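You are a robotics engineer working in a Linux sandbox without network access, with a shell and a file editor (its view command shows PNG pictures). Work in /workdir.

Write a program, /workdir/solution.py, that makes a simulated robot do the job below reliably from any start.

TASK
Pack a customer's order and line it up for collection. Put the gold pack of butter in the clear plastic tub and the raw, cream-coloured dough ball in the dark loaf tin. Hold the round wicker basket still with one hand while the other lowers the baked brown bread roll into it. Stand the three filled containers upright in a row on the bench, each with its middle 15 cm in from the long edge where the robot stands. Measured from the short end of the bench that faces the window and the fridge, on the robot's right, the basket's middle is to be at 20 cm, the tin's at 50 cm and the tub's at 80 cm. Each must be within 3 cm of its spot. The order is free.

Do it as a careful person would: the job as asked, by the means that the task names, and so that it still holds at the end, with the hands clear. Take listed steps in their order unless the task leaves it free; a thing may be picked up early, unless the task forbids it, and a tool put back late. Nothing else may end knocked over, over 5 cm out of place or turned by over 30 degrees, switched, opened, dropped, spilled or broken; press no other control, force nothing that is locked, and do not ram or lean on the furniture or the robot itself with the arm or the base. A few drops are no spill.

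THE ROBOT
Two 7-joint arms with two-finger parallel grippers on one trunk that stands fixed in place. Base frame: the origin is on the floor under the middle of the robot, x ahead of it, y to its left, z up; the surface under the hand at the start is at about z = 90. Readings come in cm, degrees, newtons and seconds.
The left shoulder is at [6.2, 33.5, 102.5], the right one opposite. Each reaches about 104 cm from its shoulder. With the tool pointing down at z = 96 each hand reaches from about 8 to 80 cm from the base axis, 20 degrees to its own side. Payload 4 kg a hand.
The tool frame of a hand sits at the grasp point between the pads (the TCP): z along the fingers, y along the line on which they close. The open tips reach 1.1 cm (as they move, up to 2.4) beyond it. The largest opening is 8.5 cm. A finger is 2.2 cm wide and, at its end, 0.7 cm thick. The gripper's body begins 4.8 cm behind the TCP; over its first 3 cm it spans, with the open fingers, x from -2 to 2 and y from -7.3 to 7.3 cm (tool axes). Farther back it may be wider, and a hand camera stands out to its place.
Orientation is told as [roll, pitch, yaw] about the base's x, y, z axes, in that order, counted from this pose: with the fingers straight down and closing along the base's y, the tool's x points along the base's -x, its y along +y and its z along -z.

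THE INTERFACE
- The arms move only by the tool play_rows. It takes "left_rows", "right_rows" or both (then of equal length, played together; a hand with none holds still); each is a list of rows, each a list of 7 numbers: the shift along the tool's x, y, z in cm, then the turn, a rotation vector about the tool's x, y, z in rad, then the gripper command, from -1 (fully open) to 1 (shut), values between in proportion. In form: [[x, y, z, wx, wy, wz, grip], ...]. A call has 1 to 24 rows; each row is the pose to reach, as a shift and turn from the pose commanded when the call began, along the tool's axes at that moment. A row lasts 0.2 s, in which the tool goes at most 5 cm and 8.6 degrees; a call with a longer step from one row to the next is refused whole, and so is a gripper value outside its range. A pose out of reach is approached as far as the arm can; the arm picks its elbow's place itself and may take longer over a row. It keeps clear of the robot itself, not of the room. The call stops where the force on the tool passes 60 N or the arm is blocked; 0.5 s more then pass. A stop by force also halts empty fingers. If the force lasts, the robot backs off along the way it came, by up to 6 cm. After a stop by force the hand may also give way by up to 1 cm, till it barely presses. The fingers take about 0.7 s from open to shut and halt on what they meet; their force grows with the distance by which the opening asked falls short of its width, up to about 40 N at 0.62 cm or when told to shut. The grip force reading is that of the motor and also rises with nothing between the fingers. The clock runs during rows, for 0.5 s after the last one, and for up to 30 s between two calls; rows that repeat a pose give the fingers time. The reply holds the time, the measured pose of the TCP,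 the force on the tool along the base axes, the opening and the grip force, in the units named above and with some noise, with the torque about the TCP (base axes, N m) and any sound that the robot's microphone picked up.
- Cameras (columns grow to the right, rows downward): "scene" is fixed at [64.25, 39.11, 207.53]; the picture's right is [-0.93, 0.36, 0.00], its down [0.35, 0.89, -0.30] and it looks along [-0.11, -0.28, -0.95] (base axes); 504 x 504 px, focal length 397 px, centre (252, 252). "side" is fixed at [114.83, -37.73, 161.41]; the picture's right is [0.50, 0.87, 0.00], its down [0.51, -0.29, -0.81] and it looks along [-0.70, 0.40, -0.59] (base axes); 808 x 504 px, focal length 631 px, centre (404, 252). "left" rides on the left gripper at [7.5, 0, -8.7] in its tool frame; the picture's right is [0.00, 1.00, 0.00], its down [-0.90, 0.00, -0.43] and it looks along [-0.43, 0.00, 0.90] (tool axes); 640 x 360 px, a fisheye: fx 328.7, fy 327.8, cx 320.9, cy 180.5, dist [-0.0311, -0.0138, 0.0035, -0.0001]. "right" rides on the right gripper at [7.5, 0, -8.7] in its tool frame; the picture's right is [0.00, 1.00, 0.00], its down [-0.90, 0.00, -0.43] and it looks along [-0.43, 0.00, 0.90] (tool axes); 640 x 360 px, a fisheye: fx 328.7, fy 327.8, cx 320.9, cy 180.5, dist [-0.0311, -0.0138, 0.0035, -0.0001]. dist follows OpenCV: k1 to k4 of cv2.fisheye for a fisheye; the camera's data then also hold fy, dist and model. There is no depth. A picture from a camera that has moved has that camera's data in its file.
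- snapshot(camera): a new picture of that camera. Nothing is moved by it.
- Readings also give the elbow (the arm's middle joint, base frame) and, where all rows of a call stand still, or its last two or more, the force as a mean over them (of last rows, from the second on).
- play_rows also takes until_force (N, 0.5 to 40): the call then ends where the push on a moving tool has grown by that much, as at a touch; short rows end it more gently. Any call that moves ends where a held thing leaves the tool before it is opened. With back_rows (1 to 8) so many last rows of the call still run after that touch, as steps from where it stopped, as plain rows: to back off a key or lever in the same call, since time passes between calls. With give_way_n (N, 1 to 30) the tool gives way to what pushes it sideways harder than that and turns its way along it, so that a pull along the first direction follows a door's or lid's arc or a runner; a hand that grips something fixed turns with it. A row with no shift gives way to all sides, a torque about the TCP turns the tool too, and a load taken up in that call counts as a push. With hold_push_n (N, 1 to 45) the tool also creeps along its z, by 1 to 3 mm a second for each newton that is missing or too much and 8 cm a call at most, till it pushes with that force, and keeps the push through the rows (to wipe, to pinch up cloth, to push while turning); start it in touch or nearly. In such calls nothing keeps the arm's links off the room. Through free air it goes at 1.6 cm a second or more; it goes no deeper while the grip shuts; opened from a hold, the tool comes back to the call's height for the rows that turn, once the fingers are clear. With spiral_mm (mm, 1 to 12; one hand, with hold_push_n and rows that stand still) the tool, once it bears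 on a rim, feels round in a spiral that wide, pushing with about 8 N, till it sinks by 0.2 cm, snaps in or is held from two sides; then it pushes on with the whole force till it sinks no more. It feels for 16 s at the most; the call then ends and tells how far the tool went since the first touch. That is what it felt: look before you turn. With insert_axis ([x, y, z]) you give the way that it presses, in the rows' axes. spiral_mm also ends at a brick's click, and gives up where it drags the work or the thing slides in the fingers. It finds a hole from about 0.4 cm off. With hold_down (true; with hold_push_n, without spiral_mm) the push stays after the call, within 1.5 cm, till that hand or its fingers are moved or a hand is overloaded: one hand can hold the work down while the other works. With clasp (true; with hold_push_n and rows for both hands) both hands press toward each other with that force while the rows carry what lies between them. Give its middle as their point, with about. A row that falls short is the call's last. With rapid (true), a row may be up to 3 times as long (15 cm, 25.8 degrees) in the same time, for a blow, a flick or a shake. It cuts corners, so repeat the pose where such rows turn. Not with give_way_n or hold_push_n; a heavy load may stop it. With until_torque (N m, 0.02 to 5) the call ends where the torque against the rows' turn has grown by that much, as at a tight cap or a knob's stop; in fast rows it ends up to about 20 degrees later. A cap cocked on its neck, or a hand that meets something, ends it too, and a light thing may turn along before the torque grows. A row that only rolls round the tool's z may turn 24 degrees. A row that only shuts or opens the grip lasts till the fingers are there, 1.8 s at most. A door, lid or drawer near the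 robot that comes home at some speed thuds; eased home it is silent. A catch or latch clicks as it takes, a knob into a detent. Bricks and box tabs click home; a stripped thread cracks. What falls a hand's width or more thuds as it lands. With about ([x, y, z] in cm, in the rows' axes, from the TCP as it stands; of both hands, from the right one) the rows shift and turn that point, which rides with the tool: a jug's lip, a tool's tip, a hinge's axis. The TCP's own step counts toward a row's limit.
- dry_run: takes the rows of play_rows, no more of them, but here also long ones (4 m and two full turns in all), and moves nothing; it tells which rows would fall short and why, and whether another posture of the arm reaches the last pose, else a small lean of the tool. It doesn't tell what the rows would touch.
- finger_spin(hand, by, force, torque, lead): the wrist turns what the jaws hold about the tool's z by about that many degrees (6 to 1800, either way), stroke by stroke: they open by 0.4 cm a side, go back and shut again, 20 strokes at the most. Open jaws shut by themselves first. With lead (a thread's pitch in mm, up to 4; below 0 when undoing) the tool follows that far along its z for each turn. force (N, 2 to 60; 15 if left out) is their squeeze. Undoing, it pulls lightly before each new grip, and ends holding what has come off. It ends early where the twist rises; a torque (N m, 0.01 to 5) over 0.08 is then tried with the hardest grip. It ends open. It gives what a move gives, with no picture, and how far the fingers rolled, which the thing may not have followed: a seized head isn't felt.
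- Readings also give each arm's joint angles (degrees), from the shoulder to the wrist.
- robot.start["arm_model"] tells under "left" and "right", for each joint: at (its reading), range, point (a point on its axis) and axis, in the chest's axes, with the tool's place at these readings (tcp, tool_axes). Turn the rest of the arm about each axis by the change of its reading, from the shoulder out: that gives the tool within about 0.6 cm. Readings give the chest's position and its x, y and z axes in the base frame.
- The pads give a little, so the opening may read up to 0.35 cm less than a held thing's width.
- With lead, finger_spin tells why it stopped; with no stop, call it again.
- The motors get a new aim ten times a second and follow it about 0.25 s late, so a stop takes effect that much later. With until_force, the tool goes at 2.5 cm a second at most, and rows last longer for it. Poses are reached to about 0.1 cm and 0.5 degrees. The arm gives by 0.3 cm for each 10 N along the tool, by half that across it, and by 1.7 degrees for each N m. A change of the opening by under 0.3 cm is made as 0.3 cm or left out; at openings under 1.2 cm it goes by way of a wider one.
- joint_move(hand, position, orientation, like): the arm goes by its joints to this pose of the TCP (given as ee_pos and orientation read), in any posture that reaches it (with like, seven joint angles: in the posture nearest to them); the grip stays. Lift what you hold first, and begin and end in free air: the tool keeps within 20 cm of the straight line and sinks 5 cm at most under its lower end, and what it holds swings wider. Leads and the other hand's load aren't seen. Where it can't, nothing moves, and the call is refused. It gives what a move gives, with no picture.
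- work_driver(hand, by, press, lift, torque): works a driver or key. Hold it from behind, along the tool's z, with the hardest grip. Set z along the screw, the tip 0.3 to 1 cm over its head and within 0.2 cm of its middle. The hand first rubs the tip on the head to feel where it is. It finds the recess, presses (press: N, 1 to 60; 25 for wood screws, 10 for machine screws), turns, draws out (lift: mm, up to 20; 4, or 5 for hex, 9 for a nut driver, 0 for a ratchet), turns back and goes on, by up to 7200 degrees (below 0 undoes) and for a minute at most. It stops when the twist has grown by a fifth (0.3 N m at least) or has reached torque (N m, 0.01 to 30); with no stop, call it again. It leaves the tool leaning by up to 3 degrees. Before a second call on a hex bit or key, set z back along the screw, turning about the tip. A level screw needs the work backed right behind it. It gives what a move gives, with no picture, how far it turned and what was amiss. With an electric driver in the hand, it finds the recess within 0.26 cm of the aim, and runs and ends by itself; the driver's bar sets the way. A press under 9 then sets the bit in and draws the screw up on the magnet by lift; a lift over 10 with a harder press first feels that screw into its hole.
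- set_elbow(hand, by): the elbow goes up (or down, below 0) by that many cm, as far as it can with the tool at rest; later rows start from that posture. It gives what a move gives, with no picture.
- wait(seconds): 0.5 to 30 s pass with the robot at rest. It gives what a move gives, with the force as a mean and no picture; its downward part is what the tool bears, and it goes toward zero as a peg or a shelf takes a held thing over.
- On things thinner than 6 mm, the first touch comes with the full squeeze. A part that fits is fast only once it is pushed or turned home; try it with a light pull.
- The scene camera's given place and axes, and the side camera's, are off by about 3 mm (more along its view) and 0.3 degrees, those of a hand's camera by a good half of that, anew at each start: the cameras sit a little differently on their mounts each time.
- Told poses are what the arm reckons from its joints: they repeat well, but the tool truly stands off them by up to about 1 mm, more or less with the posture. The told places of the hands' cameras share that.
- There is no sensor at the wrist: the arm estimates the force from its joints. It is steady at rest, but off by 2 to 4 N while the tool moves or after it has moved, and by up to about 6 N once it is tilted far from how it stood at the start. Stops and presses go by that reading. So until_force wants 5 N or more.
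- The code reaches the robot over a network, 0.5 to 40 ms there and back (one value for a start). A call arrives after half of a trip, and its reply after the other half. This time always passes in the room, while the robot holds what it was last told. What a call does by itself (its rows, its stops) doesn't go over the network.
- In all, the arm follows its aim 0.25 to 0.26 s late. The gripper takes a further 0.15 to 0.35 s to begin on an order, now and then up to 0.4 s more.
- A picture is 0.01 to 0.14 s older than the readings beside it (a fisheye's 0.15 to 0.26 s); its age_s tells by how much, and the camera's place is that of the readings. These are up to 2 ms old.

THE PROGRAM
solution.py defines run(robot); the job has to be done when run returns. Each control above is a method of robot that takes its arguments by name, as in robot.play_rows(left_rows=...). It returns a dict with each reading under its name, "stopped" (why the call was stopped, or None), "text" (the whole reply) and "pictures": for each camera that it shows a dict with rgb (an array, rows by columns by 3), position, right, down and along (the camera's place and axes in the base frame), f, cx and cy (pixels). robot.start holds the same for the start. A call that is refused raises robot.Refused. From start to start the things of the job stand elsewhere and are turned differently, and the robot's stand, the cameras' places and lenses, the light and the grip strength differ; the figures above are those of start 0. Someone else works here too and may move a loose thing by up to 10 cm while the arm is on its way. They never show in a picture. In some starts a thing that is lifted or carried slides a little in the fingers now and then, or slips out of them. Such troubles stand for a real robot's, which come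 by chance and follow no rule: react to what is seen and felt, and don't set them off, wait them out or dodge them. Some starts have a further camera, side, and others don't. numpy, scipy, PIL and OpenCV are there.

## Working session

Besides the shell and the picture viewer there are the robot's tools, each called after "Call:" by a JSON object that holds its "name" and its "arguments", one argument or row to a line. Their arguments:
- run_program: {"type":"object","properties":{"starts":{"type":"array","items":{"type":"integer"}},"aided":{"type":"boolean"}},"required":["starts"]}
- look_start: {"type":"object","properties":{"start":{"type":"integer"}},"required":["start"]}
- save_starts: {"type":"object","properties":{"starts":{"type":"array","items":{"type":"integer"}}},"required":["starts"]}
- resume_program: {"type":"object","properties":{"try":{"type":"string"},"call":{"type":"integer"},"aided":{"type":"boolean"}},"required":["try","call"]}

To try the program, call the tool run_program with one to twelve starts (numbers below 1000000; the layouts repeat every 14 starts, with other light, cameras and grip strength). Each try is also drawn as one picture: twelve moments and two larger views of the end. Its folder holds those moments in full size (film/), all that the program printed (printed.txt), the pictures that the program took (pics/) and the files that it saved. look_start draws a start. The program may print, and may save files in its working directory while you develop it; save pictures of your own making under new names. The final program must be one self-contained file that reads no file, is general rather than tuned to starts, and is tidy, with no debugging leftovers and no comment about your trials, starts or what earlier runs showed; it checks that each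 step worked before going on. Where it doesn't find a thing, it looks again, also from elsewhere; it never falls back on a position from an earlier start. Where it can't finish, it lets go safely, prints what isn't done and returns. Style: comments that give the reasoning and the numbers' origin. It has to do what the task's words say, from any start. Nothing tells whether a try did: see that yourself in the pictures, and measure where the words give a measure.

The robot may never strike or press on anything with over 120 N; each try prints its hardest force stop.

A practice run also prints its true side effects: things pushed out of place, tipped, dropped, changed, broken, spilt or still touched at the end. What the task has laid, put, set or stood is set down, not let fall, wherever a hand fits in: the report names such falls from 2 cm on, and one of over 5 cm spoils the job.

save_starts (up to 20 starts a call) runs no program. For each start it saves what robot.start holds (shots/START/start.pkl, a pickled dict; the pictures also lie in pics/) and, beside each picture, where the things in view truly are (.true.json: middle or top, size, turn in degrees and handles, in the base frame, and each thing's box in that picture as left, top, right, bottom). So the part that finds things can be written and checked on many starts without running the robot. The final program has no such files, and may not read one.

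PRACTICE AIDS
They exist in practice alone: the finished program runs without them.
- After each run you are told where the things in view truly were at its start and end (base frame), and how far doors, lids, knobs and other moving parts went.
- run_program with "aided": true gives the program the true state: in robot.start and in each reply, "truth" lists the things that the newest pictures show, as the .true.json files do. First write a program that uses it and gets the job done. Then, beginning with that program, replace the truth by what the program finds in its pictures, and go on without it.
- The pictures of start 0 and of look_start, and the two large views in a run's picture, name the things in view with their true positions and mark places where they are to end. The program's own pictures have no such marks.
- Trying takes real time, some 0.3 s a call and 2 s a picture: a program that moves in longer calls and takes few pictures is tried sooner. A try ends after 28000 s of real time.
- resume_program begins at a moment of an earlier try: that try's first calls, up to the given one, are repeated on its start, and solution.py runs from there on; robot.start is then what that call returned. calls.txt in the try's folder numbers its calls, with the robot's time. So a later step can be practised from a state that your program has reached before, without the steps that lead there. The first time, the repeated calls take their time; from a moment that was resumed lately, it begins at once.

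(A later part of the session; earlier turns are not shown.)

Call:
{"name": "run_program", "arguments": {
  "starts": [1,4,8,11,26,35]
}}

```text
start 1: the program ran to its end; ended at 754 s after 467 calls; force stops 0; side effects: none; picture: runs/047_start1/film.png
truly, at the start (base frame, cm): butter pack middle [42.6, 50.6, 92.0], turned 84.0 degrees; dough tub middle [62.5, 22.4, 95.0], turned 106.0 degrees; bench top top [91.0, 43.0, 90.0], turned 180.0 degrees; dough ball middle [73.2, -17.9, 92.1]; loaf tin middle [46.9, -9.8, 93.5], turned 180.0 degrees; proving basket middle [55.3, -33.4, 93.2], turned 91.0 degrees; bread roll middle [36.6, -34.2, 92.3]; bowl scraper middle [45.0, 39.7, 90.2], turned 180.0 degrees
truly, at the end (base frame, cm): butter pack middle [40.1, 19.1, 92.4], turned 0.0 degrees; dough tub middle [40.0, 19.1, 95.0], turned 90.0 degrees; bench top top [91.0, 43.0, 90.0], turned 180.0 degrees; dough ball middle [62.8, -8.7, 92.7]; loaf tin middle [25.2, -10.2, 93.5], turned 174.0 degrees; proving basket middle [39.6, -40.2, 93.2], turned 94.0 degrees; bread roll middle [39.6, -40.6, 92.9]; bowl scraper middle [45.0, 39.7, 90.2], turned 180.0 degrees
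truly, parts that move: kitchen scale tare button slides from 0 (shut) to 2 (open) mm: -0 at the start, -0 to -0 on the way, -0 at the end
forced drop of dough at 0.4
Trying anew: forced.
forced drop of dough at 0.4
Trying anew: forced.
Trying anew: the dough is not to be seen where it was.
Trying anew: the tin is not to be seen where it was.
Not done: the dough is not in the tin.
Not done: the tin is not on its spot.
Not done: the tin is not to be seen.

start 4: the program ran to its end; ended at 392 s after 269 calls; force stops 0; side effects: none; picture: runs/047_start4/film.png
truly, at the start (base frame, cm): butter pack middle [45.4, 35.1, 92.0], turned 135.0 degrees; dough tub middle [66.2, 26.2, 95.0], turned -4.0 degrees; dough ball middle [78.2, -12.9, 92.1]; loaf tin middle [54.8, -1.1, 93.5], turned -180.0 degrees; proving basket middle [57.4, -25.2, 93.2], turned 167.0 degrees; bread roll middle [36.1, -39.9, 92.3]
truly, at the end (base frame, cm): butter pack middle [45.3, 24.1, 92.4], turned 87.0 degrees; dough tub middle [45.2, 24.2, 95.0], turned 0.0 degrees; dough ball middle [47.1, -4.9, 93.1]; loaf tin middle [45.1, -5.6, 93.5], turned 180.0 degrees; proving basket middle [45.1, -35.3, 93.2], turned 167.0 degrees; bread roll middle [45.6, -35.3, 92.9]; bowl scraper middle [50.0, 44.7, 90.2], turned -180.0 degrees
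forced drop of dough at 0.8
Trying anew: forced.

start 8: the program ran to its end; ended at 531 s after 348 calls; force stops 0; side effects: none; picture: runs/047_start8/film.png
truly, at the start (base frame, cm): butter pack middle [64.1, 34.6, 92.0], turned 179.0 degrees; dough tub middle [62.0, 22.0, 95.0], turned 180.0 degrees; bench top top [91.0, 48.0, 90.0], turned 180.0 degrees; dough ball middle [73.2, -12.9, 92.1]; loaf tin middle [44.7, 0.8, 93.5], turned 180.0 degrees; proving basket middle [55.2, -18.0, 93.2], turned -165.0 degrees; bread roll middle [37.0, -24.6, 92.3]; bowl scraper middle [45.0, 44.7, 90.2], turned 180.0 degrees; ramekin middle [58.0, 69.0, 92.3], turned 180.0 degrees; kitchen scale tare button middle [53.9, 84.5, 91.9], slid to -0.0 (shut 0.0, open 0.2)
truly, at the end (base frame, cm): butter pack middle [39.9, 24.1, 92.4], turned 91.0 degrees; dough tub middle [40.0, 24.0, 95.0], turned -180.0 degrees; bench top top [91.0, 48.0, 90.0], turned 180.0 degrees; dough ball middle [40.4, -5.6, 93.1]; loaf tin middle [40.3, -5.7, 93.5], turned -180.0 degrees; proving basket middle [40.3, -35.1, 93.2], turned -157.0 degrees; bread roll middle [40.4, -35.6, 92.9]; bowl scraper middle [45.0, 44.7, 90.2], turned 180.0 degrees
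truly, parts that move: kitchen scale tare button slides from 0 (shut) to 2 (open) mm: -0 at the start, -0 to -0 on the way, -0 at the end
forced drop of dough at 0.5
Trying anew: forced.
forced drop of dough at -0.4
Trying anew: forced.

start 11: the program ran to its end; ended at 680 s after 435 calls; force stops 0; side effects: none; picture: runs/047_start11/film.png
truly, at the start (base frame, cm): butter pack middle [30.8, 17.4, 92.0], turned 68.0 degrees; dough tub middle [66.3, 30.5, 95.0], turned 130.0 degrees; bench top top [91.0, 48.0, 90.0], turned 180.0 degrees; dough ball middle [73.2, -12.9, 92.1]; loaf tin middle [51.0, -6.4, 93.5], turned 180.0 degrees; proving basket middle [54.9, -27.9, 93.2], turned 107.0 degrees; bread roll middle [32.2, -26.2, 92.3]
truly, at the end (base frame, cm): butter pack middle [39.9, 24.4, 92.4], turned 0.0 degrees; dough tub middle [39.8, 24.3, 95.0], turned 90.0 degrees; bench top top [91.0, 48.0, 90.0], turned 180.0 degrees; dough ball middle [40.6, -5.8, 93.1]; loaf tin middle [40.1, -5.9, 93.5], turned 180.0 degrees; proving basket middle [40.4, -35.6, 93.2], turned 104.0 degrees; bread roll middle [40.9, -35.6, 92.9]; bowl scraper middle [45.0, 44.7, 90.2], turned 180.0 degrees
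Trying anew: there is no room to take the dough as planned.
forced drop of dough at -0.1
Trying anew: forced.
Trying anew: stopped in row 7 (right hand): the held thing left the tool; the commanded pose is now the measured one.
Trying anew: the dough is not to be seen where it was.

start 26: the program ran to its end; ended at 375 s after 274 calls; force stops 0; side effects: none; picture: runs/047_start26/film.png
truly, at the start (base frame, cm): butter pack middle [33.4, 25.2, 92.0], turned -99.0 degrees; dough tub middle [62.0, 27.0, 95.0], turned 180.0 degrees; dough ball middle [73.2, -7.9, 92.1]; loaf tin middle [46.2, 4.3, 93.5], turned 180.0 degrees; proving basket middle [55.2, -28.8, 93.2], turned 86.0 degrees; bread roll middle [49.5, -8.8, 92.3]
truly, at the end (base frame, cm): butter pack middle [39.7, 29.4, 92.4], turned -90.0 degrees; dough tub middle [39.9, 29.3, 95.0], turned 180.0 degrees; bench top top [91.0, 53.0, 90.0], turned 180.0 degrees; dough ball middle [40.1, -0.4, 93.0]; loaf tin middle [40.2, -0.5, 93.5], turned -180.0 degrees; proving basket middle [40.1, -30.4, 93.2], turned 89.0 degrees; bread roll middle [40.1, -30.6, 92.9]; bowl scraper middle [45.0, 49.7, 90.2], turned 180.0 degrees
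forced drop of dough at 0.5
Trying anew: forced.

start 35: the program ran to its end; ended at 581 s after 398 calls; force stops 0; side effects: none; picture: runs/047_start35/film.png
truly, at the start (base frame, cm): butter pack middle [55.4, 11.1, 92.0], turned 161.0 degrees; dough tub middle [72.0, 17.0, 95.0], turned 180.0 degrees; bench top top [101.0, 43.0, 90.0], turned 180.0 degrees; dough ball middle [83.2, -17.9, 92.1]; loaf tin middle [57.9, -13.4, 93.5], turned 180.0 degrees; proving basket middle [67.4, -44.3, 93.2], turned 22.0 degrees; bread roll middle [41.3, -28.2, 92.3]
truly, at the end (base frame, cm): butter pack middle [50.4, 19.4, 92.4], turned 91.0 degrees; dough tub middle [50.2, 19.3, 95.0], turned 180.0 degrees; bench top top [101.0, 43.0, 90.0], turned 180.0 degrees; dough ball middle [50.1, -11.0, 93.0]; loaf tin middle [50.3, -10.9, 93.5], turned 180.0 degrees; proving basket middle [50.3, -41.5, 93.2], turned 15.0 degrees; bread roll middle [49.3, -40.8, 93.0]; bowl scraper middle [55.0, 39.7, 90.2], turned 180.0 degrees
forced drop of dough at 0.2
Trying anew: forced.
forced drop of dough at -0.2
Trying anew: forced.
```

```bash
cd /workdir; grep -n "STEP\|Trying\|forced\|DOUGH\|Not done" runs/047_start1/log.txt | cut -c1-200; for s in 4 8 11 26 35; do echo == $s; grep  "STEP\|Trying\|forced\|DOUGH\|Not done" runs/047_start$s/log.txt | cut -c1-200 | sed 's/np.float64//g' | awk '!/DOUGH/ || /squeezed/' | uniq | cut -c1-170; done
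```

```text
33:DOUGH Thing(name='dough', x=np.float64(73.4199999999998), y=np.float64(-18.0899999999993), yaw=np.float64(-12.399999999999997), foot=90.0, stance='', half=None)
34:STEP r roll>basket (37 -34 y-285 l24)>(55 -34 y-260 l24) m9.0 hold(54 -25 y194 l33)
88:DOUGH Thing(name='dough', x=np.float64(73.4199999999998), y=np.float64(-18.0899999999993), yaw=np.float64(-12.399999999999997), foot=90.0, stance='', half=None)
89:STEP r basket (55 -25 y-170 l15)>(39 -33 y-170 l15) m6.8
120:DOUGH Thing(name='dough', x=np.float64(73.4199999999998), y=np.float64(-18.0899999999993), yaw=np.float64(-12.399999999999997), foot=90.0, stance='', half=None)
121:STEP r tin (47 -16 y-180 l22)>(40 -17 y-180 l22) m8.4
152:DOUGH Thing(name='dough', x=np.float64(73.4199999999998), y=np.float64(-18.0899999999993), yaw=np.float64(-12.399999999999997), foot=90.0, stance='', half=None)
153:STEP r dough>tin (73 -18 y-207 l24)>(40 -11 y-270 l24) m4.8
175:forced drop of dough at 0.4
179:Trying anew: forced.
191:DOUGH Thing(name='dough', x=np.float64(60.93999999999977), y=np.float64(-17.349999999999383), yaw=np.float64(-71.01538461538462), foot=90.0, stance=', squeezed', half=(np.float64(5.4), np.float64(
192:STEP r dough>tin (61 -17 y-71 l16)>(40 -11 y-90 l16) m7.3
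213:forced drop of dough at 0.4
217:Trying anew: forced.
228:DOUGH Thing(name='dough', x=np.float64(62.78999999999968), y=np.float64(-11.839999999999481), yaw=np.float64(-76.49230769230769), foot=90.0, stance=', squeezed', half=(np.float64(5.2), np.float64(
257:DOUGH Thing(name='dough', x=np.float64(62.40999999999968), y=np.float64(-11.539999999999482), yaw=np.float64(-92.89230769230768), foot=90.0, stance=', squeezed', half=(np.float64(5.0), np.float64(
258:STEP r dough>tin (62 -12 y-93 l8)>(40 -11 y-90 l8) m7.4
273:Trying anew: the dough is not to be seen where it was.
284:DOUGH Thing(name='dough', x=np.float64(62.239999999999675), y=np.float64(-10.969999999999482), yaw=np.float64(-88.49230769230768), foot=90.0, stance=', squeezed', half=(np.float64(5.57), np.float6
309:DOUGH Thing(name='dough', x=np.float64(62.239999999999675), y=np.float64(-10.969999999999482), yaw=np.float64(-88.49230769230768), foot=90.0, stance=', squeezed', half=(np.float64(5.57), np.float6
310:STEP r dough>tin (62 -11 y-88 l24)>(40 -12 y-90 l24) m7.1
338:Trying anew: the tin is not to be seen where it was.
349:DOUGH Thing(name='dough', x=np.float64(63.43999999999968), y=np.float64(-10.519999999999483), yaw=np.float64(-86.89230769230768), foot=90.0, stance=', squeezed', half=(np.float64(6.2), np.float64(
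374:DOUGH Thing(name='dough', x=np.float64(63.43999999999968), y=np.float64(-10.519999999999483), yaw=np.float64(-86.89230769230768), foot=90.0, stance=', squeezed', half=(np.float64(6.2), np.float64(
407:DOUGH Thing(name='dough', x=np.float64(63.21999999999968), y=np.float64(-9.289999999999484), yaw=np.float64(-89.29230769230769), foot=90.0, stance=', squeezed', half=(np.float64(5.14), np.float64(
408:STEP l tub (56 20 y106 l8)>(33 19 y90 l8) m8.4
438:DOUGH Thing(name='dough', x=np.float64(63.21999999999968), y=np.float64(-9.289999999999484), yaw=np.float64(-89.29230769230769), foot=90.0, stance=', squeezed', half=(np.float64(5.14), np.float64(
439:STEP l butter>tub (43 51 y264 l0)>(40 19 y180 l0) m6.8
476:DOUGH Thing(name='dough', x=np.float64(63.21999999999968), y=np.float64(-9.289999999999484), yaw=np.float64(-89.29230769230769), foot=90.0, stance=', squeezed', half=(np.float64(5.14), np.float64(
501:DOUGH Thing(name='dough', x=np.float64(63.18999999999968), y=np.float64(-9.229999999999484), yaw=np.float64(-90.49230769230769), foot=90.0, stance=', squeezed', half=(np.float64(5.22), np.float64(
530:DOUGH Thing(name='dough', x=np.float64(63.18999999999968), y=np.float64(-9.229999999999484), yaw=np.float64(-90.49230769230769), foot=90.0, stance=', squeezed', half=(np.float64(5.22), np.float64(
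531:Not done: the dough is not in the tin.
532:Not done: the tin is not on its spot.
533:Not done: the tin is not to be seen.
== 4
STEP r roll>basket (36 -40 y-300 l24)>(58 -26 y-260 l24) m9.2 hold(54 -18 y210 l15)
STEP r basket (49 -25 y-90 l15)>(37 -36 y-90 l15) m6.8
STEP l tin (55 5 y180 l22)>(45 0 y180 l22) m8.4
STEP r dough>tin (78 -13 y-212 l24)>(45 -6 y-90 l24) m4.7
forced drop of dough at 0.8
Trying anew: forced.
DOUGH Thing(name='dough', x=(78.0499999999998), y=(-13.03000000000018), yaw=(-27.200000000000003), foot=90.0, stance=', squeezed', half=None)
DOUGH Thing(name='dough', x=(47.4899999999999), y=(-5.4300000000002075), yaw=(37.815384615384616), foot=90.7, stance=', squeezed', half=((5.24), (3.3)
STEP l butter>tub (45 35 y317 l0)>(66 26 y264 l0) m6.0
DOUGH Thing(name='dough', x=(47.4899999999999), y=(-5.4300000000002075), yaw=(37.815384615384616), foot=90.7, stance=', squeezed', half=((5.24), (3.3)
STEP l tub (58 27 y86 l8)>(37 24 y90 l8) m8.4
DOUGH Thing(name='dough', x=(47.4899999999999), y=(-5.4300000000002075), yaw=(37.815384615384616), foot=90.7, stance=', squeezed', half=((5.24), (3.3)
== 8
STEP r roll>basket (37 -25 y-270 l24)>(55 -18 y-240 l24) m9.3 hold(47 -15 y250 l15)
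STEP r basket (49 -12 y-130 l15)>(34 -30 y-130 l15) m7.2
STEP l tin (44 7 y180 l22)>(40 0 y180 l22) m8.4
STEP r dough>tin (73 -13 y-214 l24)>(40 -5 y-270 l24) m5.1
forced drop of dough at 0.5
Trying anew: forced.
DOUGH Thing(name='dough', x=(57.219999999999764), y=(-9.400000000000274), yaw=(-67.47692307692309), foot=90.0, stance=', squeezed', half=((5.0), (3.3)
STEP r dough>tin (57 -9 y-37 l8)>(40 -6 y-89 l8) m3.6
forced drop of dough at -0.4
Trying anew: forced.
DOUGH Thing(name='dough', x=(57.71999999999977), y=(-9.41000000000027), yaw=(-60.676923076923075), foot=90.0, stance=', squeezed', half=((5.24), (2.98
DOUGH Thing(name='dough', x=(57.63999999999977), y=(-9.45000000000027), yaw=(-58.676923076923075), foot=90.0, stance=', squeezed', half=((5.48), (3.07
STEP r dough>tin (58 -9 y-44 l16)>(40 -6 y-89 l16) m5.0
DOUGH Thing(name='dough', x=(40.38), y=(-5.55), yaw=(265.9), foot=90.7, stance=', squeezed', half=((5.61), (3.13)))
STEP l tub (54 22 y270 l8)>(32 24 y270 l8) m8.4
DOUGH Thing(name='dough', x=(40.38), y=(-5.55), yaw=(265.9), foot=90.7, stance=', squeezed', half=((5.61), (3.13)))
STEP l butter>tub (64 35 y179 l0)>(40 24 y90 l0) m6.5
DOUGH Thing(name='dough', x=(40.38), y=(-5.55), yaw=(265.9), foot=90.7, stance=', squeezed', half=((5.61), (3.13)))
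DOUGH Thing(name='dough', x=(40.300000000000004), y=(-5.47), yaw=(265.9), foot=90.7, stance=', squeezed', half=((5.61), (3.13)))
== 11
STEP r roll>basket (32 -26 y-270 l24)>(55 -28 y-260 l24) m9.1 hold(49 -23 y230 l15)
STEP r basket (48 -33 y-230 l15)>(34 -41 y-230 l15) m7.3
STEP r tin (51 -12 y-180 l22)>(40 -12 y-180 l22) m8.4
STEP r dough>tin (73 -13 y-216 l24)>(40 -5 y-270 l24) m3.2
Trying anew: there is no room to take the dough as planned.
STEP r dough>tin (73 -13 y-216 l24)>(40 -5 y-270 l24) m5.0
forced drop of dough at -0.1
Trying anew: forced.
DOUGH Thing(name='dough', x=(73.31999999999981), y=(-13.12000000000018), yaw=(148.0255319148936), foot=90.0, stance=', squeezed', half=((5.12), (3.18)
DOUGH Thing(name='dough', x=(73.20999999999981), y=(-12.840000000000181), yaw=(146.82553191489362), foot=90.0, stance=', squeezed', half=((5.38), (3.2
STEP r dough>tin (73 -13 y-213 l16)>(40 -6 y-270 l16) m4.9
Trying anew: stopped in row 7 (right hand): the held thing left the tool; the commanded pose is now the measured one.
DOUGH Thing(name='dough', x=(61.48999999999977), y=(-9.960000000000274), yaw=(126.92307692307692), foot=90.0, stance=', squeezed', half=((5.35), (3.04
DOUGH Thing(name='dough', x=(61.35999999999977), y=(-9.850000000000275), yaw=(125.72307692307692), foot=90.0, stance=', squeezed', half=((5.63), (3.04
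STEP r dough>tin (61 -10 y-54 l0)>(40 -6 y-90 l0) m6.7
Trying anew: the dough is not to be seen where it was.
DOUGH Thing(name='dough', x=(61.35999999999977), y=(-9.850000000000275), yaw=(125.72307692307692), foot=90.0, stance=', squeezed', half=((5.63), (3.04
STEP r dough>tin (61 -10 y-234 l0)>(40 -6 y-270 l0) m6.7
DOUGH Thing(name='dough', x=(40.900000000000006), y=(-5.2299999999999995), yaw=(90.0), foot=90.7, stance=', squeezed', half=((5.19), (3.12)))
STEP l butter>tub (31 17 y247 l8)>(66 31 y220 l8) m6.5
DOUGH Thing(name='dough', x=(40.81), y=(-5.289999999999999), yaw=(92.0), foot=90.7, stance=', squeezed', half=((5.19), (3.12)))
STEP l tub (61 37 y220 l8)>(40 32 y180 l8) m8.4
DOUGH Thing(name='dough', x=(40.78), y=(-5.319999999999999), yaw=(90.8), foot=90.7, stance=', squeezed', half=((5.17), (3.18)))
DOUGH Thing(name='dough', x=(40.75), y=(-5.239999999999999), yaw=(92.0), foot=90.7, stance=', squeezed', half=((5.17), (3.18)))
== 26
STEP l roll>basket (49 -9 y270 l24)>(55 -28 y280 l32) m7.5 hold(51 -36 y-210 l15)
STEP r basket (49 -23 y-130 l15)>(34 -25 y-130 l15) m6.7
STEP l tin (46 10 y180 l22)>(40 6 y180 l22) m8.4
STEP l dough>tin (73 -8 y144 l24)>(40 -0 y90 l24) m5.6
forced drop of dough at 0.5
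Trying anew: forced.
DOUGH Thing(name='dough', x=(72.78999999999978), y=(-8.040000000000177), yaw=(144.42553191489367), foot=90.0, stance=', squeezed', half=((5.12), (3.1)
STEP l dough>tin (73 -8 y129 l24)>(40 -0 y90 l24) m5.9
DOUGH Thing(name='dough', x=(39.92), y=(-0.61), yaw=(-265.95), foot=90.7, stance=', squeezed', half=((5.38), (3.18)))
STEP l butter>tub (33 25 y81 l0)>(62 27 y89 l0) m7.1
DOUGH Thing(name='dough', x=(39.92), y=(-0.61), yaw=(-265.95), foot=90.7, stance=', squeezed', half=((5.38), (3.18)))
STEP l tub (54 27 y90 l8)>(32 30 y90 l8) m8.4
DOUGH Thing(name='dough', x=(39.92), y=(-0.61), yaw=(-265.95), foot=90.7, stance=', squeezed', half=((5.38), (3.18)))
== 35
STEP r basket (59 -44 y-90 l15)>(42 -41 y-90 l15) m8.4
STEP l roll>basket (41 -28 y135 l32)>(50 -41 y140 l40) m6.4 hold(51 -50 y-170 l15)
STEP r tin (58 -19 y-180 l22)>(50 -17 y-180 l22) m8.4
STEP r tin (52 -16 y-180 l22)>(50 -17 y-180 l22) m8.4
STEP r dough>tin (83 -18 y-212 l32)>(50 -11 y-90 l32) m3.3
forced drop of dough at 0.2
Trying anew: forced.
DOUGH Thing(name='dough', x=(76.66568423367846), y=(-16.52323073589114), yaw=(-3.200000000000003), foot=90.0, stance=', squeezed', half=((5.0), (3.5))
STEP r dough>tin (77 -17 y-183 l16)>(50 -11 y-89 l16) m6.5
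forced drop of dough at -0.2
Trying anew: forced.
DOUGH Thing(name='dough', x=(76.50568423367847), y=(-16.72323073589114), yaw=(-8.0), foot=90.0, stance=', squeezed', half=((5.16), (3.22)))
DOUGH Thing(name='dough', x=(76.27568423367846), y=(-16.75323073589114), yaw=(-6.799999999999997), foot=90.0, stance=', squeezed', half=((5.36), (3.1)
STEP r dough>tin (76 -17 y-187 l24)>(50 -11 y-90 l24) m6.1
DOUGH Thing(name='dough', x=(50.13370690872708), y=(-10.999156339126229), yaw=(90.0), foot=90.7, stance=', squeezed', half=((5.36), (3.1)))
STEP l tub (64 17 y90 l8)>(60 23 y90 l8) m8.4
DOUGH Thing(name='dough', x=(50.13370690872708), y=(-10.999156339126229), yaw=(90.0), foot=90.7, stance=', squeezed', half=((5.36), (3.1)))
STEP l butter>tub (55 11 y163 l16)>(68 23 y90 l16) m4.1
DOUGH Thing(name='dough', x=(50.13370690872708), y=(-10.999156339126229), yaw=(90.0), foot=90.7, stance=', squeezed', half=((5.36), (3.1)))
STEP l tub (61 23 y270 l8)>(42 19 y270 l8) m8.4
DOUGH Thing(name='dough', x=(50.13370690872708), y=(-10.999156339126229), yaw=(90.0), foot=90.7, stance=', squeezed', half=((5.36), (3.1)))
DOUGH Thing(name='dough', x=(50.183706908727075), y=(-10.999156339126229), yaw=(91.2), foot=90.7, stance=', squeezed', half=((5.2), (3.18)))
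```

View /workdir/runs/047_start1/film.png

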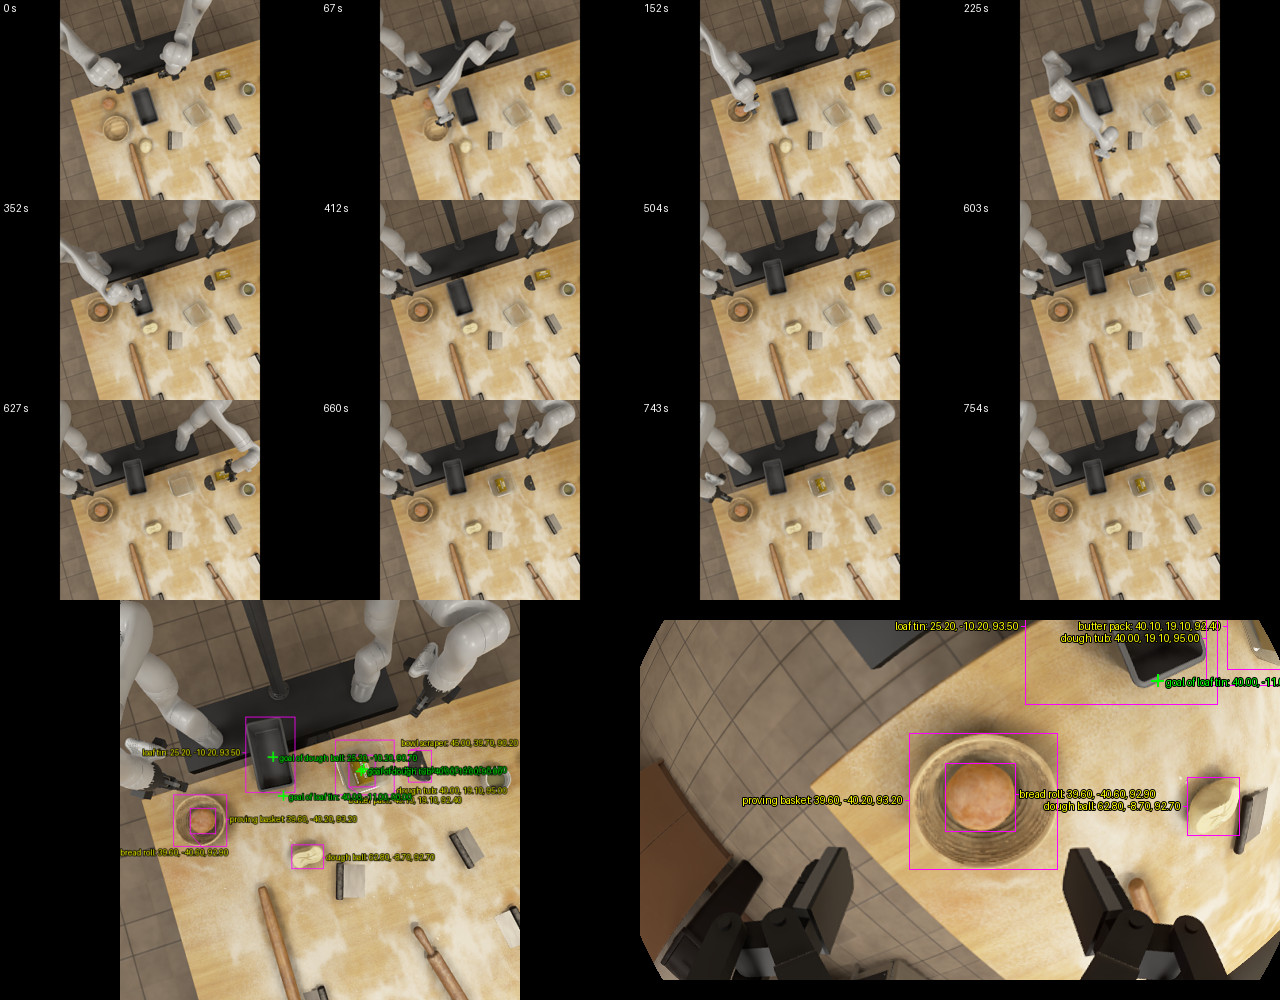

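```bash
cd /workdir; sed -n 192,350p runs/047_start1/log.txt | sed 's/np.float64//g' | cut -c1-230
```

```text
STEP r dough>tin (61 -17 y-71 l16)>(40 -11 y-90 l16) m7.3
  . 254.2 r 11 [39.97, -15.09, 105.86] F [-0.8, -1.9, -0.9] o 8.51 0.0 J [-3, 8, -21, 98, -13, 70, 76]   
  look ['059ri', '060sc']
    tin ok 40.0 -11.2 y0 d0.0 sure 0.47 ['049ri', '043ri', '048ri', '055sc', '056si'] 0.3s
  . 257.7 r 7 [62.25, -21.31, 106.12] F [-1.1, -1.5, -0.4] o 8.51 0.1 J [-5, 43, -22, 45, -1, 96, 96]   
  look ['061ri', '062sc']
    dough, squeezed ok 60.6 -17.1 y-63 d0.4 sure 0.61 ['061ri', '058ri', '055sc', '056si'] 0.6s
  . 260.9 r 5 [61.35, -18.56, 97.64] F [0.7, 0.7, -1.1] o 8.51 0.0 J [-4, 45, -24, 57, 1, 84, 103]   
  look ['063ri', '064sc']
    tin ok 40.0 -11.2 y0 d0.0 sure 0.61 ['049ri', '043ri', '048ri', '064sc', '056si'] 0.1s
    basket UNSEEN 39.7 -40.2 y0 d0.0 sure 0.00 ['033ri', '058ri', '055sc', '056si'] 0.0s
    tub ok 62.7 22.3 y106 d0.0 sure 0.34 ['009le', '002le', '001le', '064sc', '056si'] 0.4s
    butter ok 42.6 50.4 y84 d0.0 sure 0.46 ['002le', '037le', '001le', '056si', '041ri'] 0.3s
    roll UNSEEN 40.0 -41.0 y25 d0.0 sure 0.00 ['058ri', '055sc', '056si'] 0.0s
    dough, squeezed ok 60.6 -17.1 y-63 d0.0 sure 0.47 ['063ri', '061ri', '058ri', '055sc', '056si'] 2.0s
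  . 265.4 r 1 [61.37, -18.72, 97.69] F [0.6, -0.8, -0.9] o 8.51 0.1 J [-4, 45, -24, 57, 1, 84, 103]   
  . 268.3 r 7 [60.59, -17.11, 91.8] F [-2.1, -1.1, 0.1] o 8.51 0.1 J [-3, 47, -24, 64, 2, 75, 102] {'until_force': 6.0}  
  . 270.1 r 6 [60.7, -17.3, 92.62] F [-0.2, -0.9, -0.5] o 5.76 0.5 J [-3, 47, -24, 64, 1, 76, 102]   
  . 272.7 r 6 [60.73, -17.3, 92.75] F [0.1, -1.4, -0.1] o 4.96 2.4 J [-3, 47, -24, 63, 1, 76, 102]   
  . 274.6 r 7 [60.75, -17.37, 102.13] F [-0.4, -2.6, -0.4] o 4.96 1.8 J [-2, 43, -24, 52, 1, 90, 101]   
  . 275.7 r 3 [53.79, -15.54, 102.06] F [0.3, -2.1, -1.9] o 4.96 1.3 J [-4, 32, -25, 74, -4, 77, 91]   
forced drop of dough at 0.4
  . 278.2 r 8 [53.84, -15.48, 102.03] F [0.7, -1.4, 0.3] o 7.23 0.1 J [-4, 32, -25, 73, -3, 77, 91]   
  . 280.5 r 6 [53.84, -15.48, 102.03] F [0.6, -1.5, 0.2] o 4.96 0.0 J [-4, 32, -25, 73, -3, 77, 91]   
  . 283.7 r 6 [53.84, -15.48, 102.03] F [0.8, -1.5, 0.3] o 4.45 0.0 J [-4, 32, -25, 73, -3, 77, 91]   
Trying anew: forced.
  . 286.0 r 6 [53.83, -15.48, 102.03] F [0.7, -1.4, 0.3] o 8.51 0.0 J [-4, 32, -25, 73, -3, 77, 91]   
  . 287.1 r 3 [54.19, -16.63, 106.03] F [0.9, -0.4, -0.6] o 8.51 0.1 J [-5, 31, -25, 67, -3, 84, 91]   
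  . 289.9 r 11 [29.95, -36.98, 121.35] F [2.0, 0.0, 0.6] o 8.51 0.1 J [-31, -8, -17, 83, -2, 105, 159]   
  look ['065sc', '066si', '067le', '068ri']
    tin ok 40.0 -11.2 y0 d0.0 sure 0.58 ['049ri', '043ri', '048ri', '065sc', '066si'] 0.4s
    basket ok 39.7 -40.2 y0 d0.0 sure 0.71 ['033ri', '058ri', '065sc', '066si'] 0.1s
    tub ok 62.7 22.3 y106 d0.0 sure 0.38 ['009le', '002le', '001le', '065sc', '066si'] 0.6s
    butter ok 42.6 50.4 y84 d0.0 sure 0.55 ['002le', '037le', '001le', '066si', '041ri'] 0.5s
    roll ok 40.0 -41.0 y25 d0.0 sure 0.52 ['058ri', '065sc', '066si'] 0.1s
    dough, squeezed ok 62.8 -11.8 y-76 d5.7 sure 0.57 ['068ri', '065sc', '067le', '066si'] MOVED 2.4s
DOUGH Thing(name='dough', x=(62.78999999999968), y=(-11.839999999999481), yaw=(-76.49230769230769), foot=90.0, stance=', squeezed', half=((5.2), (2.86)))
  . 298.2 l 7 [40.06, 16.05, 122.87] F [0.5, 1.4, -0.5] o 8.51 0.0 J [18, 12, -12, 59, 3, 109, 151]   
  look ['069le']
  . 302.5 l 10 [39.11, 49.82, 123.02] F [-1.1, 1.9, -1.2] o 8.51 0.1 J [-18, 10, 13, 62, -2, 108, 160]   
  look ['070le']
  . 305.8 l 5 [29.94, 37.1, 121.54] F [0.3, 1.3, -1.1] o 8.51 0.1 J [-8, -8, 2, 83, 0, 106, 154]   
  . 307.7 r 7 [39.98, -16.03, 123.09] F [-0.1, -1.0, -1.9] o 8.51 0.0 J [0, 15, -40, 58, 10, 110, 144]   
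  look ['071ri']
  . 312.0 r 10 [39.07, -49.89, 122.91] F [-0.3, -1.2, -0.3] o 8.51 0.1 J [-38, 11, -15, 61, 3, 108, 154]   
  look ['072ri']
  . 315.3 r 5 [29.97, -37.21, 121.4] F [0.4, 0.0, 0.3] o 8.51 0.1 J [-34, -8, -19, 82, -3, 106, 160]   
  look ['073sc', '074si', '075le', '076ri']
    tin ok 39.8 -11.2 y0 d0.2 sure 0.58 ['049ri', '071ri', '069le', '043ri', '076ri'] 1.0s
    basket ok 39.8 -40.3 y0 d0.1 sure 0.74 ['033ri', '076ri', '072ri', '071ri', '073sc'] 0.1s
    tub ok 62.7 22.3 y106 d0.0 sure 0.38 ['009le', '070le', '069le', '073sc', '074si'] 1.1s
    butter ok 42.6 50.4 y84 d0.0 sure 0.56 ['070le', '075le', '069le', '074si', '041ri'] 1.1s
    roll ok 39.9 -40.9 y25 d0.2 sure 0.52 ['072ri', '076ri', '071ri', '073sc', '069le'] 0.2s
    dough, squeezed ok 62.9 -11.7 y-98 d0.2 sure 0.49 ['071ri', '072ri', '068ri', '073sc', '069le'] 5.3s
  . 331.0 r 22 [63.03, -11.67, 110.15] F [2.1, -0.3, -0.5] o 8.51 0.0 J [4, 26, -27, 72, 16, 61, -10]   
  look ['077ri']
  . 337.1 r 22 [29.85, -37.0, 121.32] F [1.6, -1.6, -0.7] o 8.51 0.1 J [-39, -9, -22, 83, -4, 105, 161]   
    dough, squeezed ok 62.4 -11.5 y-93 d0.5 sure 0.47 ['077ri', '071ri', '072ri', '068ri', '073sc'] 4.0s
  look ['078sc', '079si', '080le', '081ri']
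    tin ok 39.8 -11.2 y0 d0.0 sure 0.58 ['049ri', '071ri', '069le', '043ri', '076ri'] 0.6s
    basket ok 39.8 -40.3 y0 d0.0 sure 0.72 ['033ri', '076ri', '072ri', '071ri', '078sc'] 0.1s
    tub ok 62.7 22.3 y106 d0.0 sure 0.38 ['009le', '070le', '069le', '078sc', '074si'] 0.8s
    butter ok 42.6 50.4 y84 d0.0 sure 0.55 ['070le', '080le', '069le', '079si', '041ri'] 0.6s
    roll ok 39.9 -40.9 y25 d0.0 sure 0.54 ['072ri', '076ri', '071ri', '078sc', '069le'] 0.2s
    dough, squeezed ok 62.4 -11.5 y-93 d0.0 sure 0.57 ['077ri', '071ri', '072ri', '068ri', '078sc'] 3.6s
DOUGH Thing(name='dough', x=(62.40999999999968), y=(-11.539999999999482), yaw=(-92.89230769230768), foot=90.0, stance=', squeezed', half=((5.0), (3.22)))
STEP r dough>tin (62 -12 y-93 l8)>(40 -11 y-90 l8) m7.4
  . 351.0 r 9 [39.76, -13.15, 106.24] F [-0.6, -1.4, -0.5] o 8.51 0.1 J [-9, 13, -41, 93, 2, 74, 57]   
  look ['082ri', '083sc']
    tin ok 39.7 -11.3 y0 d0.1 sure 0.44 ['082ri', '071ri', '069le', '043ri', '076ri'] 0.5s
  . 354.5 r 7 [62.41, -13.47, 106.13] F [-0.1, -0.9, -1.0] o 8.51 0.0 J [3, 43, -33, 46, 15, 92, 61]   
  look ['084ri', '085sc']
    dough, squeezed ok 62.2 -11.0 y-88 d0.6 sure 0.58 ['084ri', '077ri', '071ri', '072ri', '068ri'] 1.8s
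  . 358.9 r 5 [62.29, -11.82, 97.76] F [0.5, 0.1, 1.0] o 8.51 0.1 J [2, 45, -33, 58, 16, 78, 62]   
  look ['086ri', '087sc']
    tin ok 39.7 -11.3 y0 d0.0 sure 0.60 ['082ri', '071ri', '069le', '043ri', '076ri'] 0.1s
    basket UNSEEN 39.8 -40.3 y0 d0.0 sure 0.00 ['033ri', '076ri', '072ri', '071ri', '078sc'] 0.0s
    tub ok 62.7 22.3 y106 d0.0 sure 0.34 ['009le', '070le', '069le', '087sc', '074si'] 0.5s
    butter ok 42.6 50.4 y84 d0.0 sure 0.46 ['070le', '080le', '069le', '079si', '041ri'] 0.3s
    roll UNSEEN 39.9 -40.9 y25 d0.0 sure 0.00 ['072ri', '076ri', '071ri', '078sc', '069le'] 0.0s
    dough, squeezed UNSEEN 62.2 -11.0 y-88 d0.0 sure 0.23 ['084ri', '077ri', '071ri', '072ri', '068ri'] 2.0s
Trying anew: the dough is not to be seen where it was.
  . 364.7 r 6 [62.28, -11.79, 97.76] F [0.2, 0.1, 0.4] o 8.51 0.0 J [2, 45, -33, 58, 16, 78, 62]   
  . 366.2 r 5 [62.27, -12.98, 105.99] F [1.2, -1.3, -0.7] o 8.51 0.1 J [4, 43, -33, 46, 15, 91, 64]   
  . 369.4 r 13 [30.01, -36.97, 121.6] F [1.4, -0.1, -0.9] o 8.51 0.0 J [-49, -9, -30, 82, -5, 106, 163]   
  look ['088sc', '089si', '090le', '091ri']
    tin ok 39.7 -11.3 y0 d0.0 sure 0.58 ['082ri', '071ri', '069le', '043ri', '091ri'] 0.6s
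    basket ok 39.8 -40.3 y0 d0.0 sure 0.72 ['033ri', '076ri', '072ri', '071ri', '088sc'] 0.1s
    tub ok 62.7 22.3 y106 d0.0 sure 0.38 ['009le', '070le', '069le', '088sc', '074si'] 0.8s
    butter ok 42.6 50.4 y84 d0.0 sure 0.55 ['070le', '090le', '069le', '089si', '041ri'] 0.7s
    roll ok 39.9 -40.9 y25 d0.0 sure 0.54 ['072ri', '076ri', '071ri', '088sc', '069le'] 0.2s
    dough, squeezed ok 62.2 -11.0 y-88 d0.0 sure 0.57 ['084ri', '077ri', '071ri', '072ri', '091ri'] 3.6s
DOUGH Thing(name='dough', x=(62.239999999999675), y=(-10.969999999999482), yaw=(-88.49230769230768), foot=90.0, stance=', squeezed', half=((5.57), (3.3)))
  . 379.6 l 7 [39.87, 16.02, 122.9] F [-0.5, 0.6, -0.2] o 8.51 0.1 J [14, 12, -18, 59, 4, 109, 150]   
  look ['092le']
  . 383.3 l 10 [38.89, 50.15, 122.99] F [-0.3, 1.8, 0.4] o 8.51 0.0 J [-22, 10, 8, 62, -2, 109, 159]   
  look ['093le']
  . 385.8 l 5 [29.99, 36.87, 121.34] F [0.9, 0.6, -1.0] o 8.51 0.0 J [-12, -8, -3, 83, 0, 105, 154]   
  . 388.5 r 7 [40.08, -16.1, 122.96] F [0.3, -1.5, -0.8] o 8.51 0.1 J [-10, 19, -59, 58, 17, 111, 138]   
  look ['094ri']
  . 392.8 r 10 [39.18, -49.86, 122.97] F [0.2, -2.2, 0.0] o 8.51 0.1 J [-54, 13, -38, 60, 9, 109, 149]   
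  look ['095ri']
  . 396.1 r 5 [29.93, -37.12, 121.42] F [1.3, -0.8, -0.5] o 8.51 0.0 J [-62, -10, -38, 82, -7, 106, 167]   
  look ['096sc', '097si', '098le', '099ri']
    tin ok 39.7 -11.3 y0 d0.0 sure 0.58 ['082ri', '094ri', '069le', '043ri', '091ri'] 1.2s
    basket ok 39.8 -40.3 y0 d0.0 sure 0.74 ['033ri', '076ri', '095ri', '094ri', '096sc'] 0.1s
    tub ok 62.7 22.3 y106 d0.0 sure 0.39 ['009le', '070le', '069le', '096sc', '074si'] 1.3s
    butter ok 42.6 50.4 y84 d0.0 sure 0.55 ['070le', '090le', '069le', '097si', '041ri'] 1.3s
    roll ok 39.9 -40.9 y25 d0.0 sure 0.52 ['072ri', '076ri', '094ri', '092le', '096sc'] 0.3s
    dough, squeezed ok 62.2 -11.0 y-88 d0.0 sure 0.45 ['084ri', '077ri', '094ri', '095ri', '091ri'] 5.4s
  look ['100sc', '101si', '102le', '103ri']
    tin ok 39.7 -11.3 y0 d0.0 sure 0.59 ['082ri', '094ri', '069le', '043ri', '091ri'] 0.5s
    basket ok 39.8 -40.3 y0 d0.0 sure 0.71 ['033ri', '076ri', '095ri', '094ri', '096sc'] 0.1s
    tub ok 62.7 22.3 y106 d0.0 sure 0.38 ['009le', '070le', '069le', '100sc', '074si'] 0.9s
    butter ok 42.6 50.4 y84 d0.0 sure 0.50 ['070le', '090le', '069le', '101si', '041ri'] 0.6s
    roll ok 39.9 -40.9 y25 d0.0 sure 0.53 ['072ri', '076ri', '094ri', '092le', '096sc'] 0.2s
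    dough, squeezed ok 62.2 -11.0 y-88 d0.0 sure 0.58 ['084ri', '077ri', '094ri', '095ri', '091ri'] 3.4s
DOUGH Thing(name='dough', x=(62.239999999999675), y=(-10.969999999999482), yaw=(-88.49230769230768), foot=90.0, stance=', squeezed', half=((5.57), (3.3)))
STEP r dough>tin (62 -11 y-88 l24)>(40 -12 y-90 l24) m7.1
  . 421.0 r 12 [39.63, -17.12, 105.96] F [0.2, -2.7, 1.3] o 8.51 0.0 J [-3, 6, -9, 103, -24, 70, 92]   
  look ['104ri', '105sc']
    tin ok 39.7 -11.3 y0 d0.0 sure 0.47 ['082ri', '104ri', '094ri', '069le', '043ri'] 0.4s
  . 424.4 r 7 [62.45, -17.26, 106.02] F [-0.2, -1.6, 1.2] o 8.51 0.1 J [0, 38, -8, 55, -19, 86, 87]   
  look ['106ri', '107sc']
    dough, squeezed ok 62.3 -11.0 y-88 d0.1 sure 0.69 ['084ri', '106ri', '077ri', '094ri', '095ri'] 0.9s
  . 427.9 r 5 [62.44, -13.46, 97.47] F [-0.6, -2.4, -0.4] o 8.51 0.0 J [2, 40, -9, 66, -19, 71, 88]   
  look ['108ri', '109sc']
    tin ok 39.7 -11.3 y0 d0.0 sure 0.61 ['082ri', '104ri', '094ri', '069le', '043ri'] 0.1s
    basket UNSEEN 39.8 -40.3 y0 d0.0 sure 0.00 ['033ri', '076ri', '095ri', '094ri', '096sc'] 0.0s
    tub ok 62.7 22.3 y106 d0.0 sure 0.34 ['009le', '070le', '069le', '109sc', '074si'] 0.5s
    butter ok 42.6 50.4 y84 d0.0 sure 0.36 ['070le', '090le', '069le', '101si', '041ri'] 0.3s
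    roll UNSEEN 39.9 -40.9 y25 d0.0 sure 0.00 ['072ri', '076ri', '094ri', '092le', '096sc'] 0.0s
    dough, squeezed ok 62.3 -11.1 y-88 d0.2 sure 0.61 ['084ri', '108ri', '106ri', '077ri', '094ri'] 3.1s
  . 433.8 r 1 [62.42, -13.54, 97.5] F [-0.7, -1.4, -1.0] o 8.51 0.1 J [2, 40, -9, 67, -19, 71, 88]   
  . 436.8 r 7 [62.25, -11.17, 91.89] F [0.2, -1.4, 0.2] o 8.51 0.0 J [4, 44, -9, 71, -20, 63, 89] {'until_force': 6.0}  
  . 438.5 r 6 [62.28, -11.53, 92.73] F [-1.2, -1.6, -1.2] o 5.76 0.6 J [4, 43, -9, 70, -19, 64, 88]   
  . 440.6 r 6 [62.27, -11.55, 92.8] F [-1.6, -0.9, 0.4] o 4.96 1.2 J [4, 43, -9, 70, -19, 65, 88]   
  . 442.5 r 7 [62.29, -11.6, 102.11] F [0.9, -0.7, -3.2] o 4.93 0.6 J [5, 39, -8, 61, -19, 77, 84]   
  . 445.6 r 6 [62.32, -11.59, 102.11] F [0.1, -1.5, -3.1] o 4.42 2.2 J [5, 39, -8, 61, -19, 77, 85]   
  . 448.2 r 10 [39.7, -11.63, 102.09] F [0.4, -1.1, -1.5] o 4.35 2.2 J [4, 9, -13, 107, -24, 60, 85]   
  look ['110ri', '111sc']
    tin UNSEEN 39.7 -11.3 y0 d0.0 sure 0.00 ['082ri', '104ri', '094ri', '069le', '043ri'] 0.3s
  . 450.3 r 1 [39.71, -11.63, 102.08] F [0.9, -1.0, -2.0] o 4.35 1.6 J [3, 10, -13, 106, -24, 60, 85]   
  . 452.8 r 10 [62.37, -11.47, 102.11] F [0.2, -0.8, -3.2] o 4.35 1.0 J [5, 39, -8, 60, -19, 78, 84]   
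  . 456.3 r 10 [62.34, -11.46, 95.98] F [-1.1, -0.3, 0.3] o 4.42 2.2 J [4, 41, -9, 68, -19, 68, 87] {'until_force': 6.0} stopped in row 9 (right hand): the force on the tool changed by as much as was asked; the commanded pose now 
  . 457.6 r 3 [62.38, -11.41, 95.42] F [0.2, -0.1, 1.6] o 4.42 2.6 J [4, 42, -9, 68, -19, 67, 88] {'until_force': 6.0} stopped in row 2 (right hand): the force on the tool changed by as much as was asked; the commanded pose now li
Trying anew: the tin is not to be seen where it was.
  . 460.1 r 6 [62.38, -11.41, 95.38] F [-1.0, -1.5, 0.4] o 8.51 0.1 J [4, 42, -9, 68, -19, 67, 88]   
  . 461.8 r 6 [62.47, -16.26, 105.89] F [0.2, -1.4, -0.6] o 8.51 0.1 J [0, 38, -10, 56, -18, 85, 86]   
  . 465.5 r 12 [30.08, -36.96, 121.53] F [1.8, -0.2, -0.2] o 8.51 0.0 J [-18, -8, -7, 83, -1, 105, 156]   
  look ['112sc', '113si', '114le', '115ri']
    tin UNSEEN 39.7 -11.3 y0 d0.0 sure 0.01 ['082ri', '104ri', '094ri', '069le', '043ri'] 0.4s
    basket ok 39.8 -40.3 y0 d0.0 sure 0.71 ['033ri', '076ri', '095ri', '094ri', '096sc'] 0.1s
    tub ok 62.7 22.3 y106 d0.0 sure 0.38 ['009le', '070le', '069le', '112sc', '074si'] 0.8s
    butter ok 42.6 50.4 y84 d0.0 sure 0.50 ['070le', '090le', '069le', '113si', '041ri'] 0.7s
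    roll ok 39.9 -40.9 y25 d0.0 sure 0.53 ['072ri', '076ri', '094ri', '092le', '096sc'] 0.2s
    dough, squeezed ok 63.4 -10.5 y-87 d1.3 sure 0.43 ['115ri', '112sc', '114le', '113si'] MOVED 3.6s
DOUGH Thing(name='dough', x=(63.43999999999968), y=(-10.519999999999483), yaw=(-86.89230769230768), foot=90.0, stance=', squeezed', half=((6.2), (2.78)))
  . 474.6 l 7 [39.96, 15.97, 123.22] F [-0.7, 1.7, -1.3] o 8.51 0.1 J [10, 13, -23, 59, 5, 109, 149]   
```

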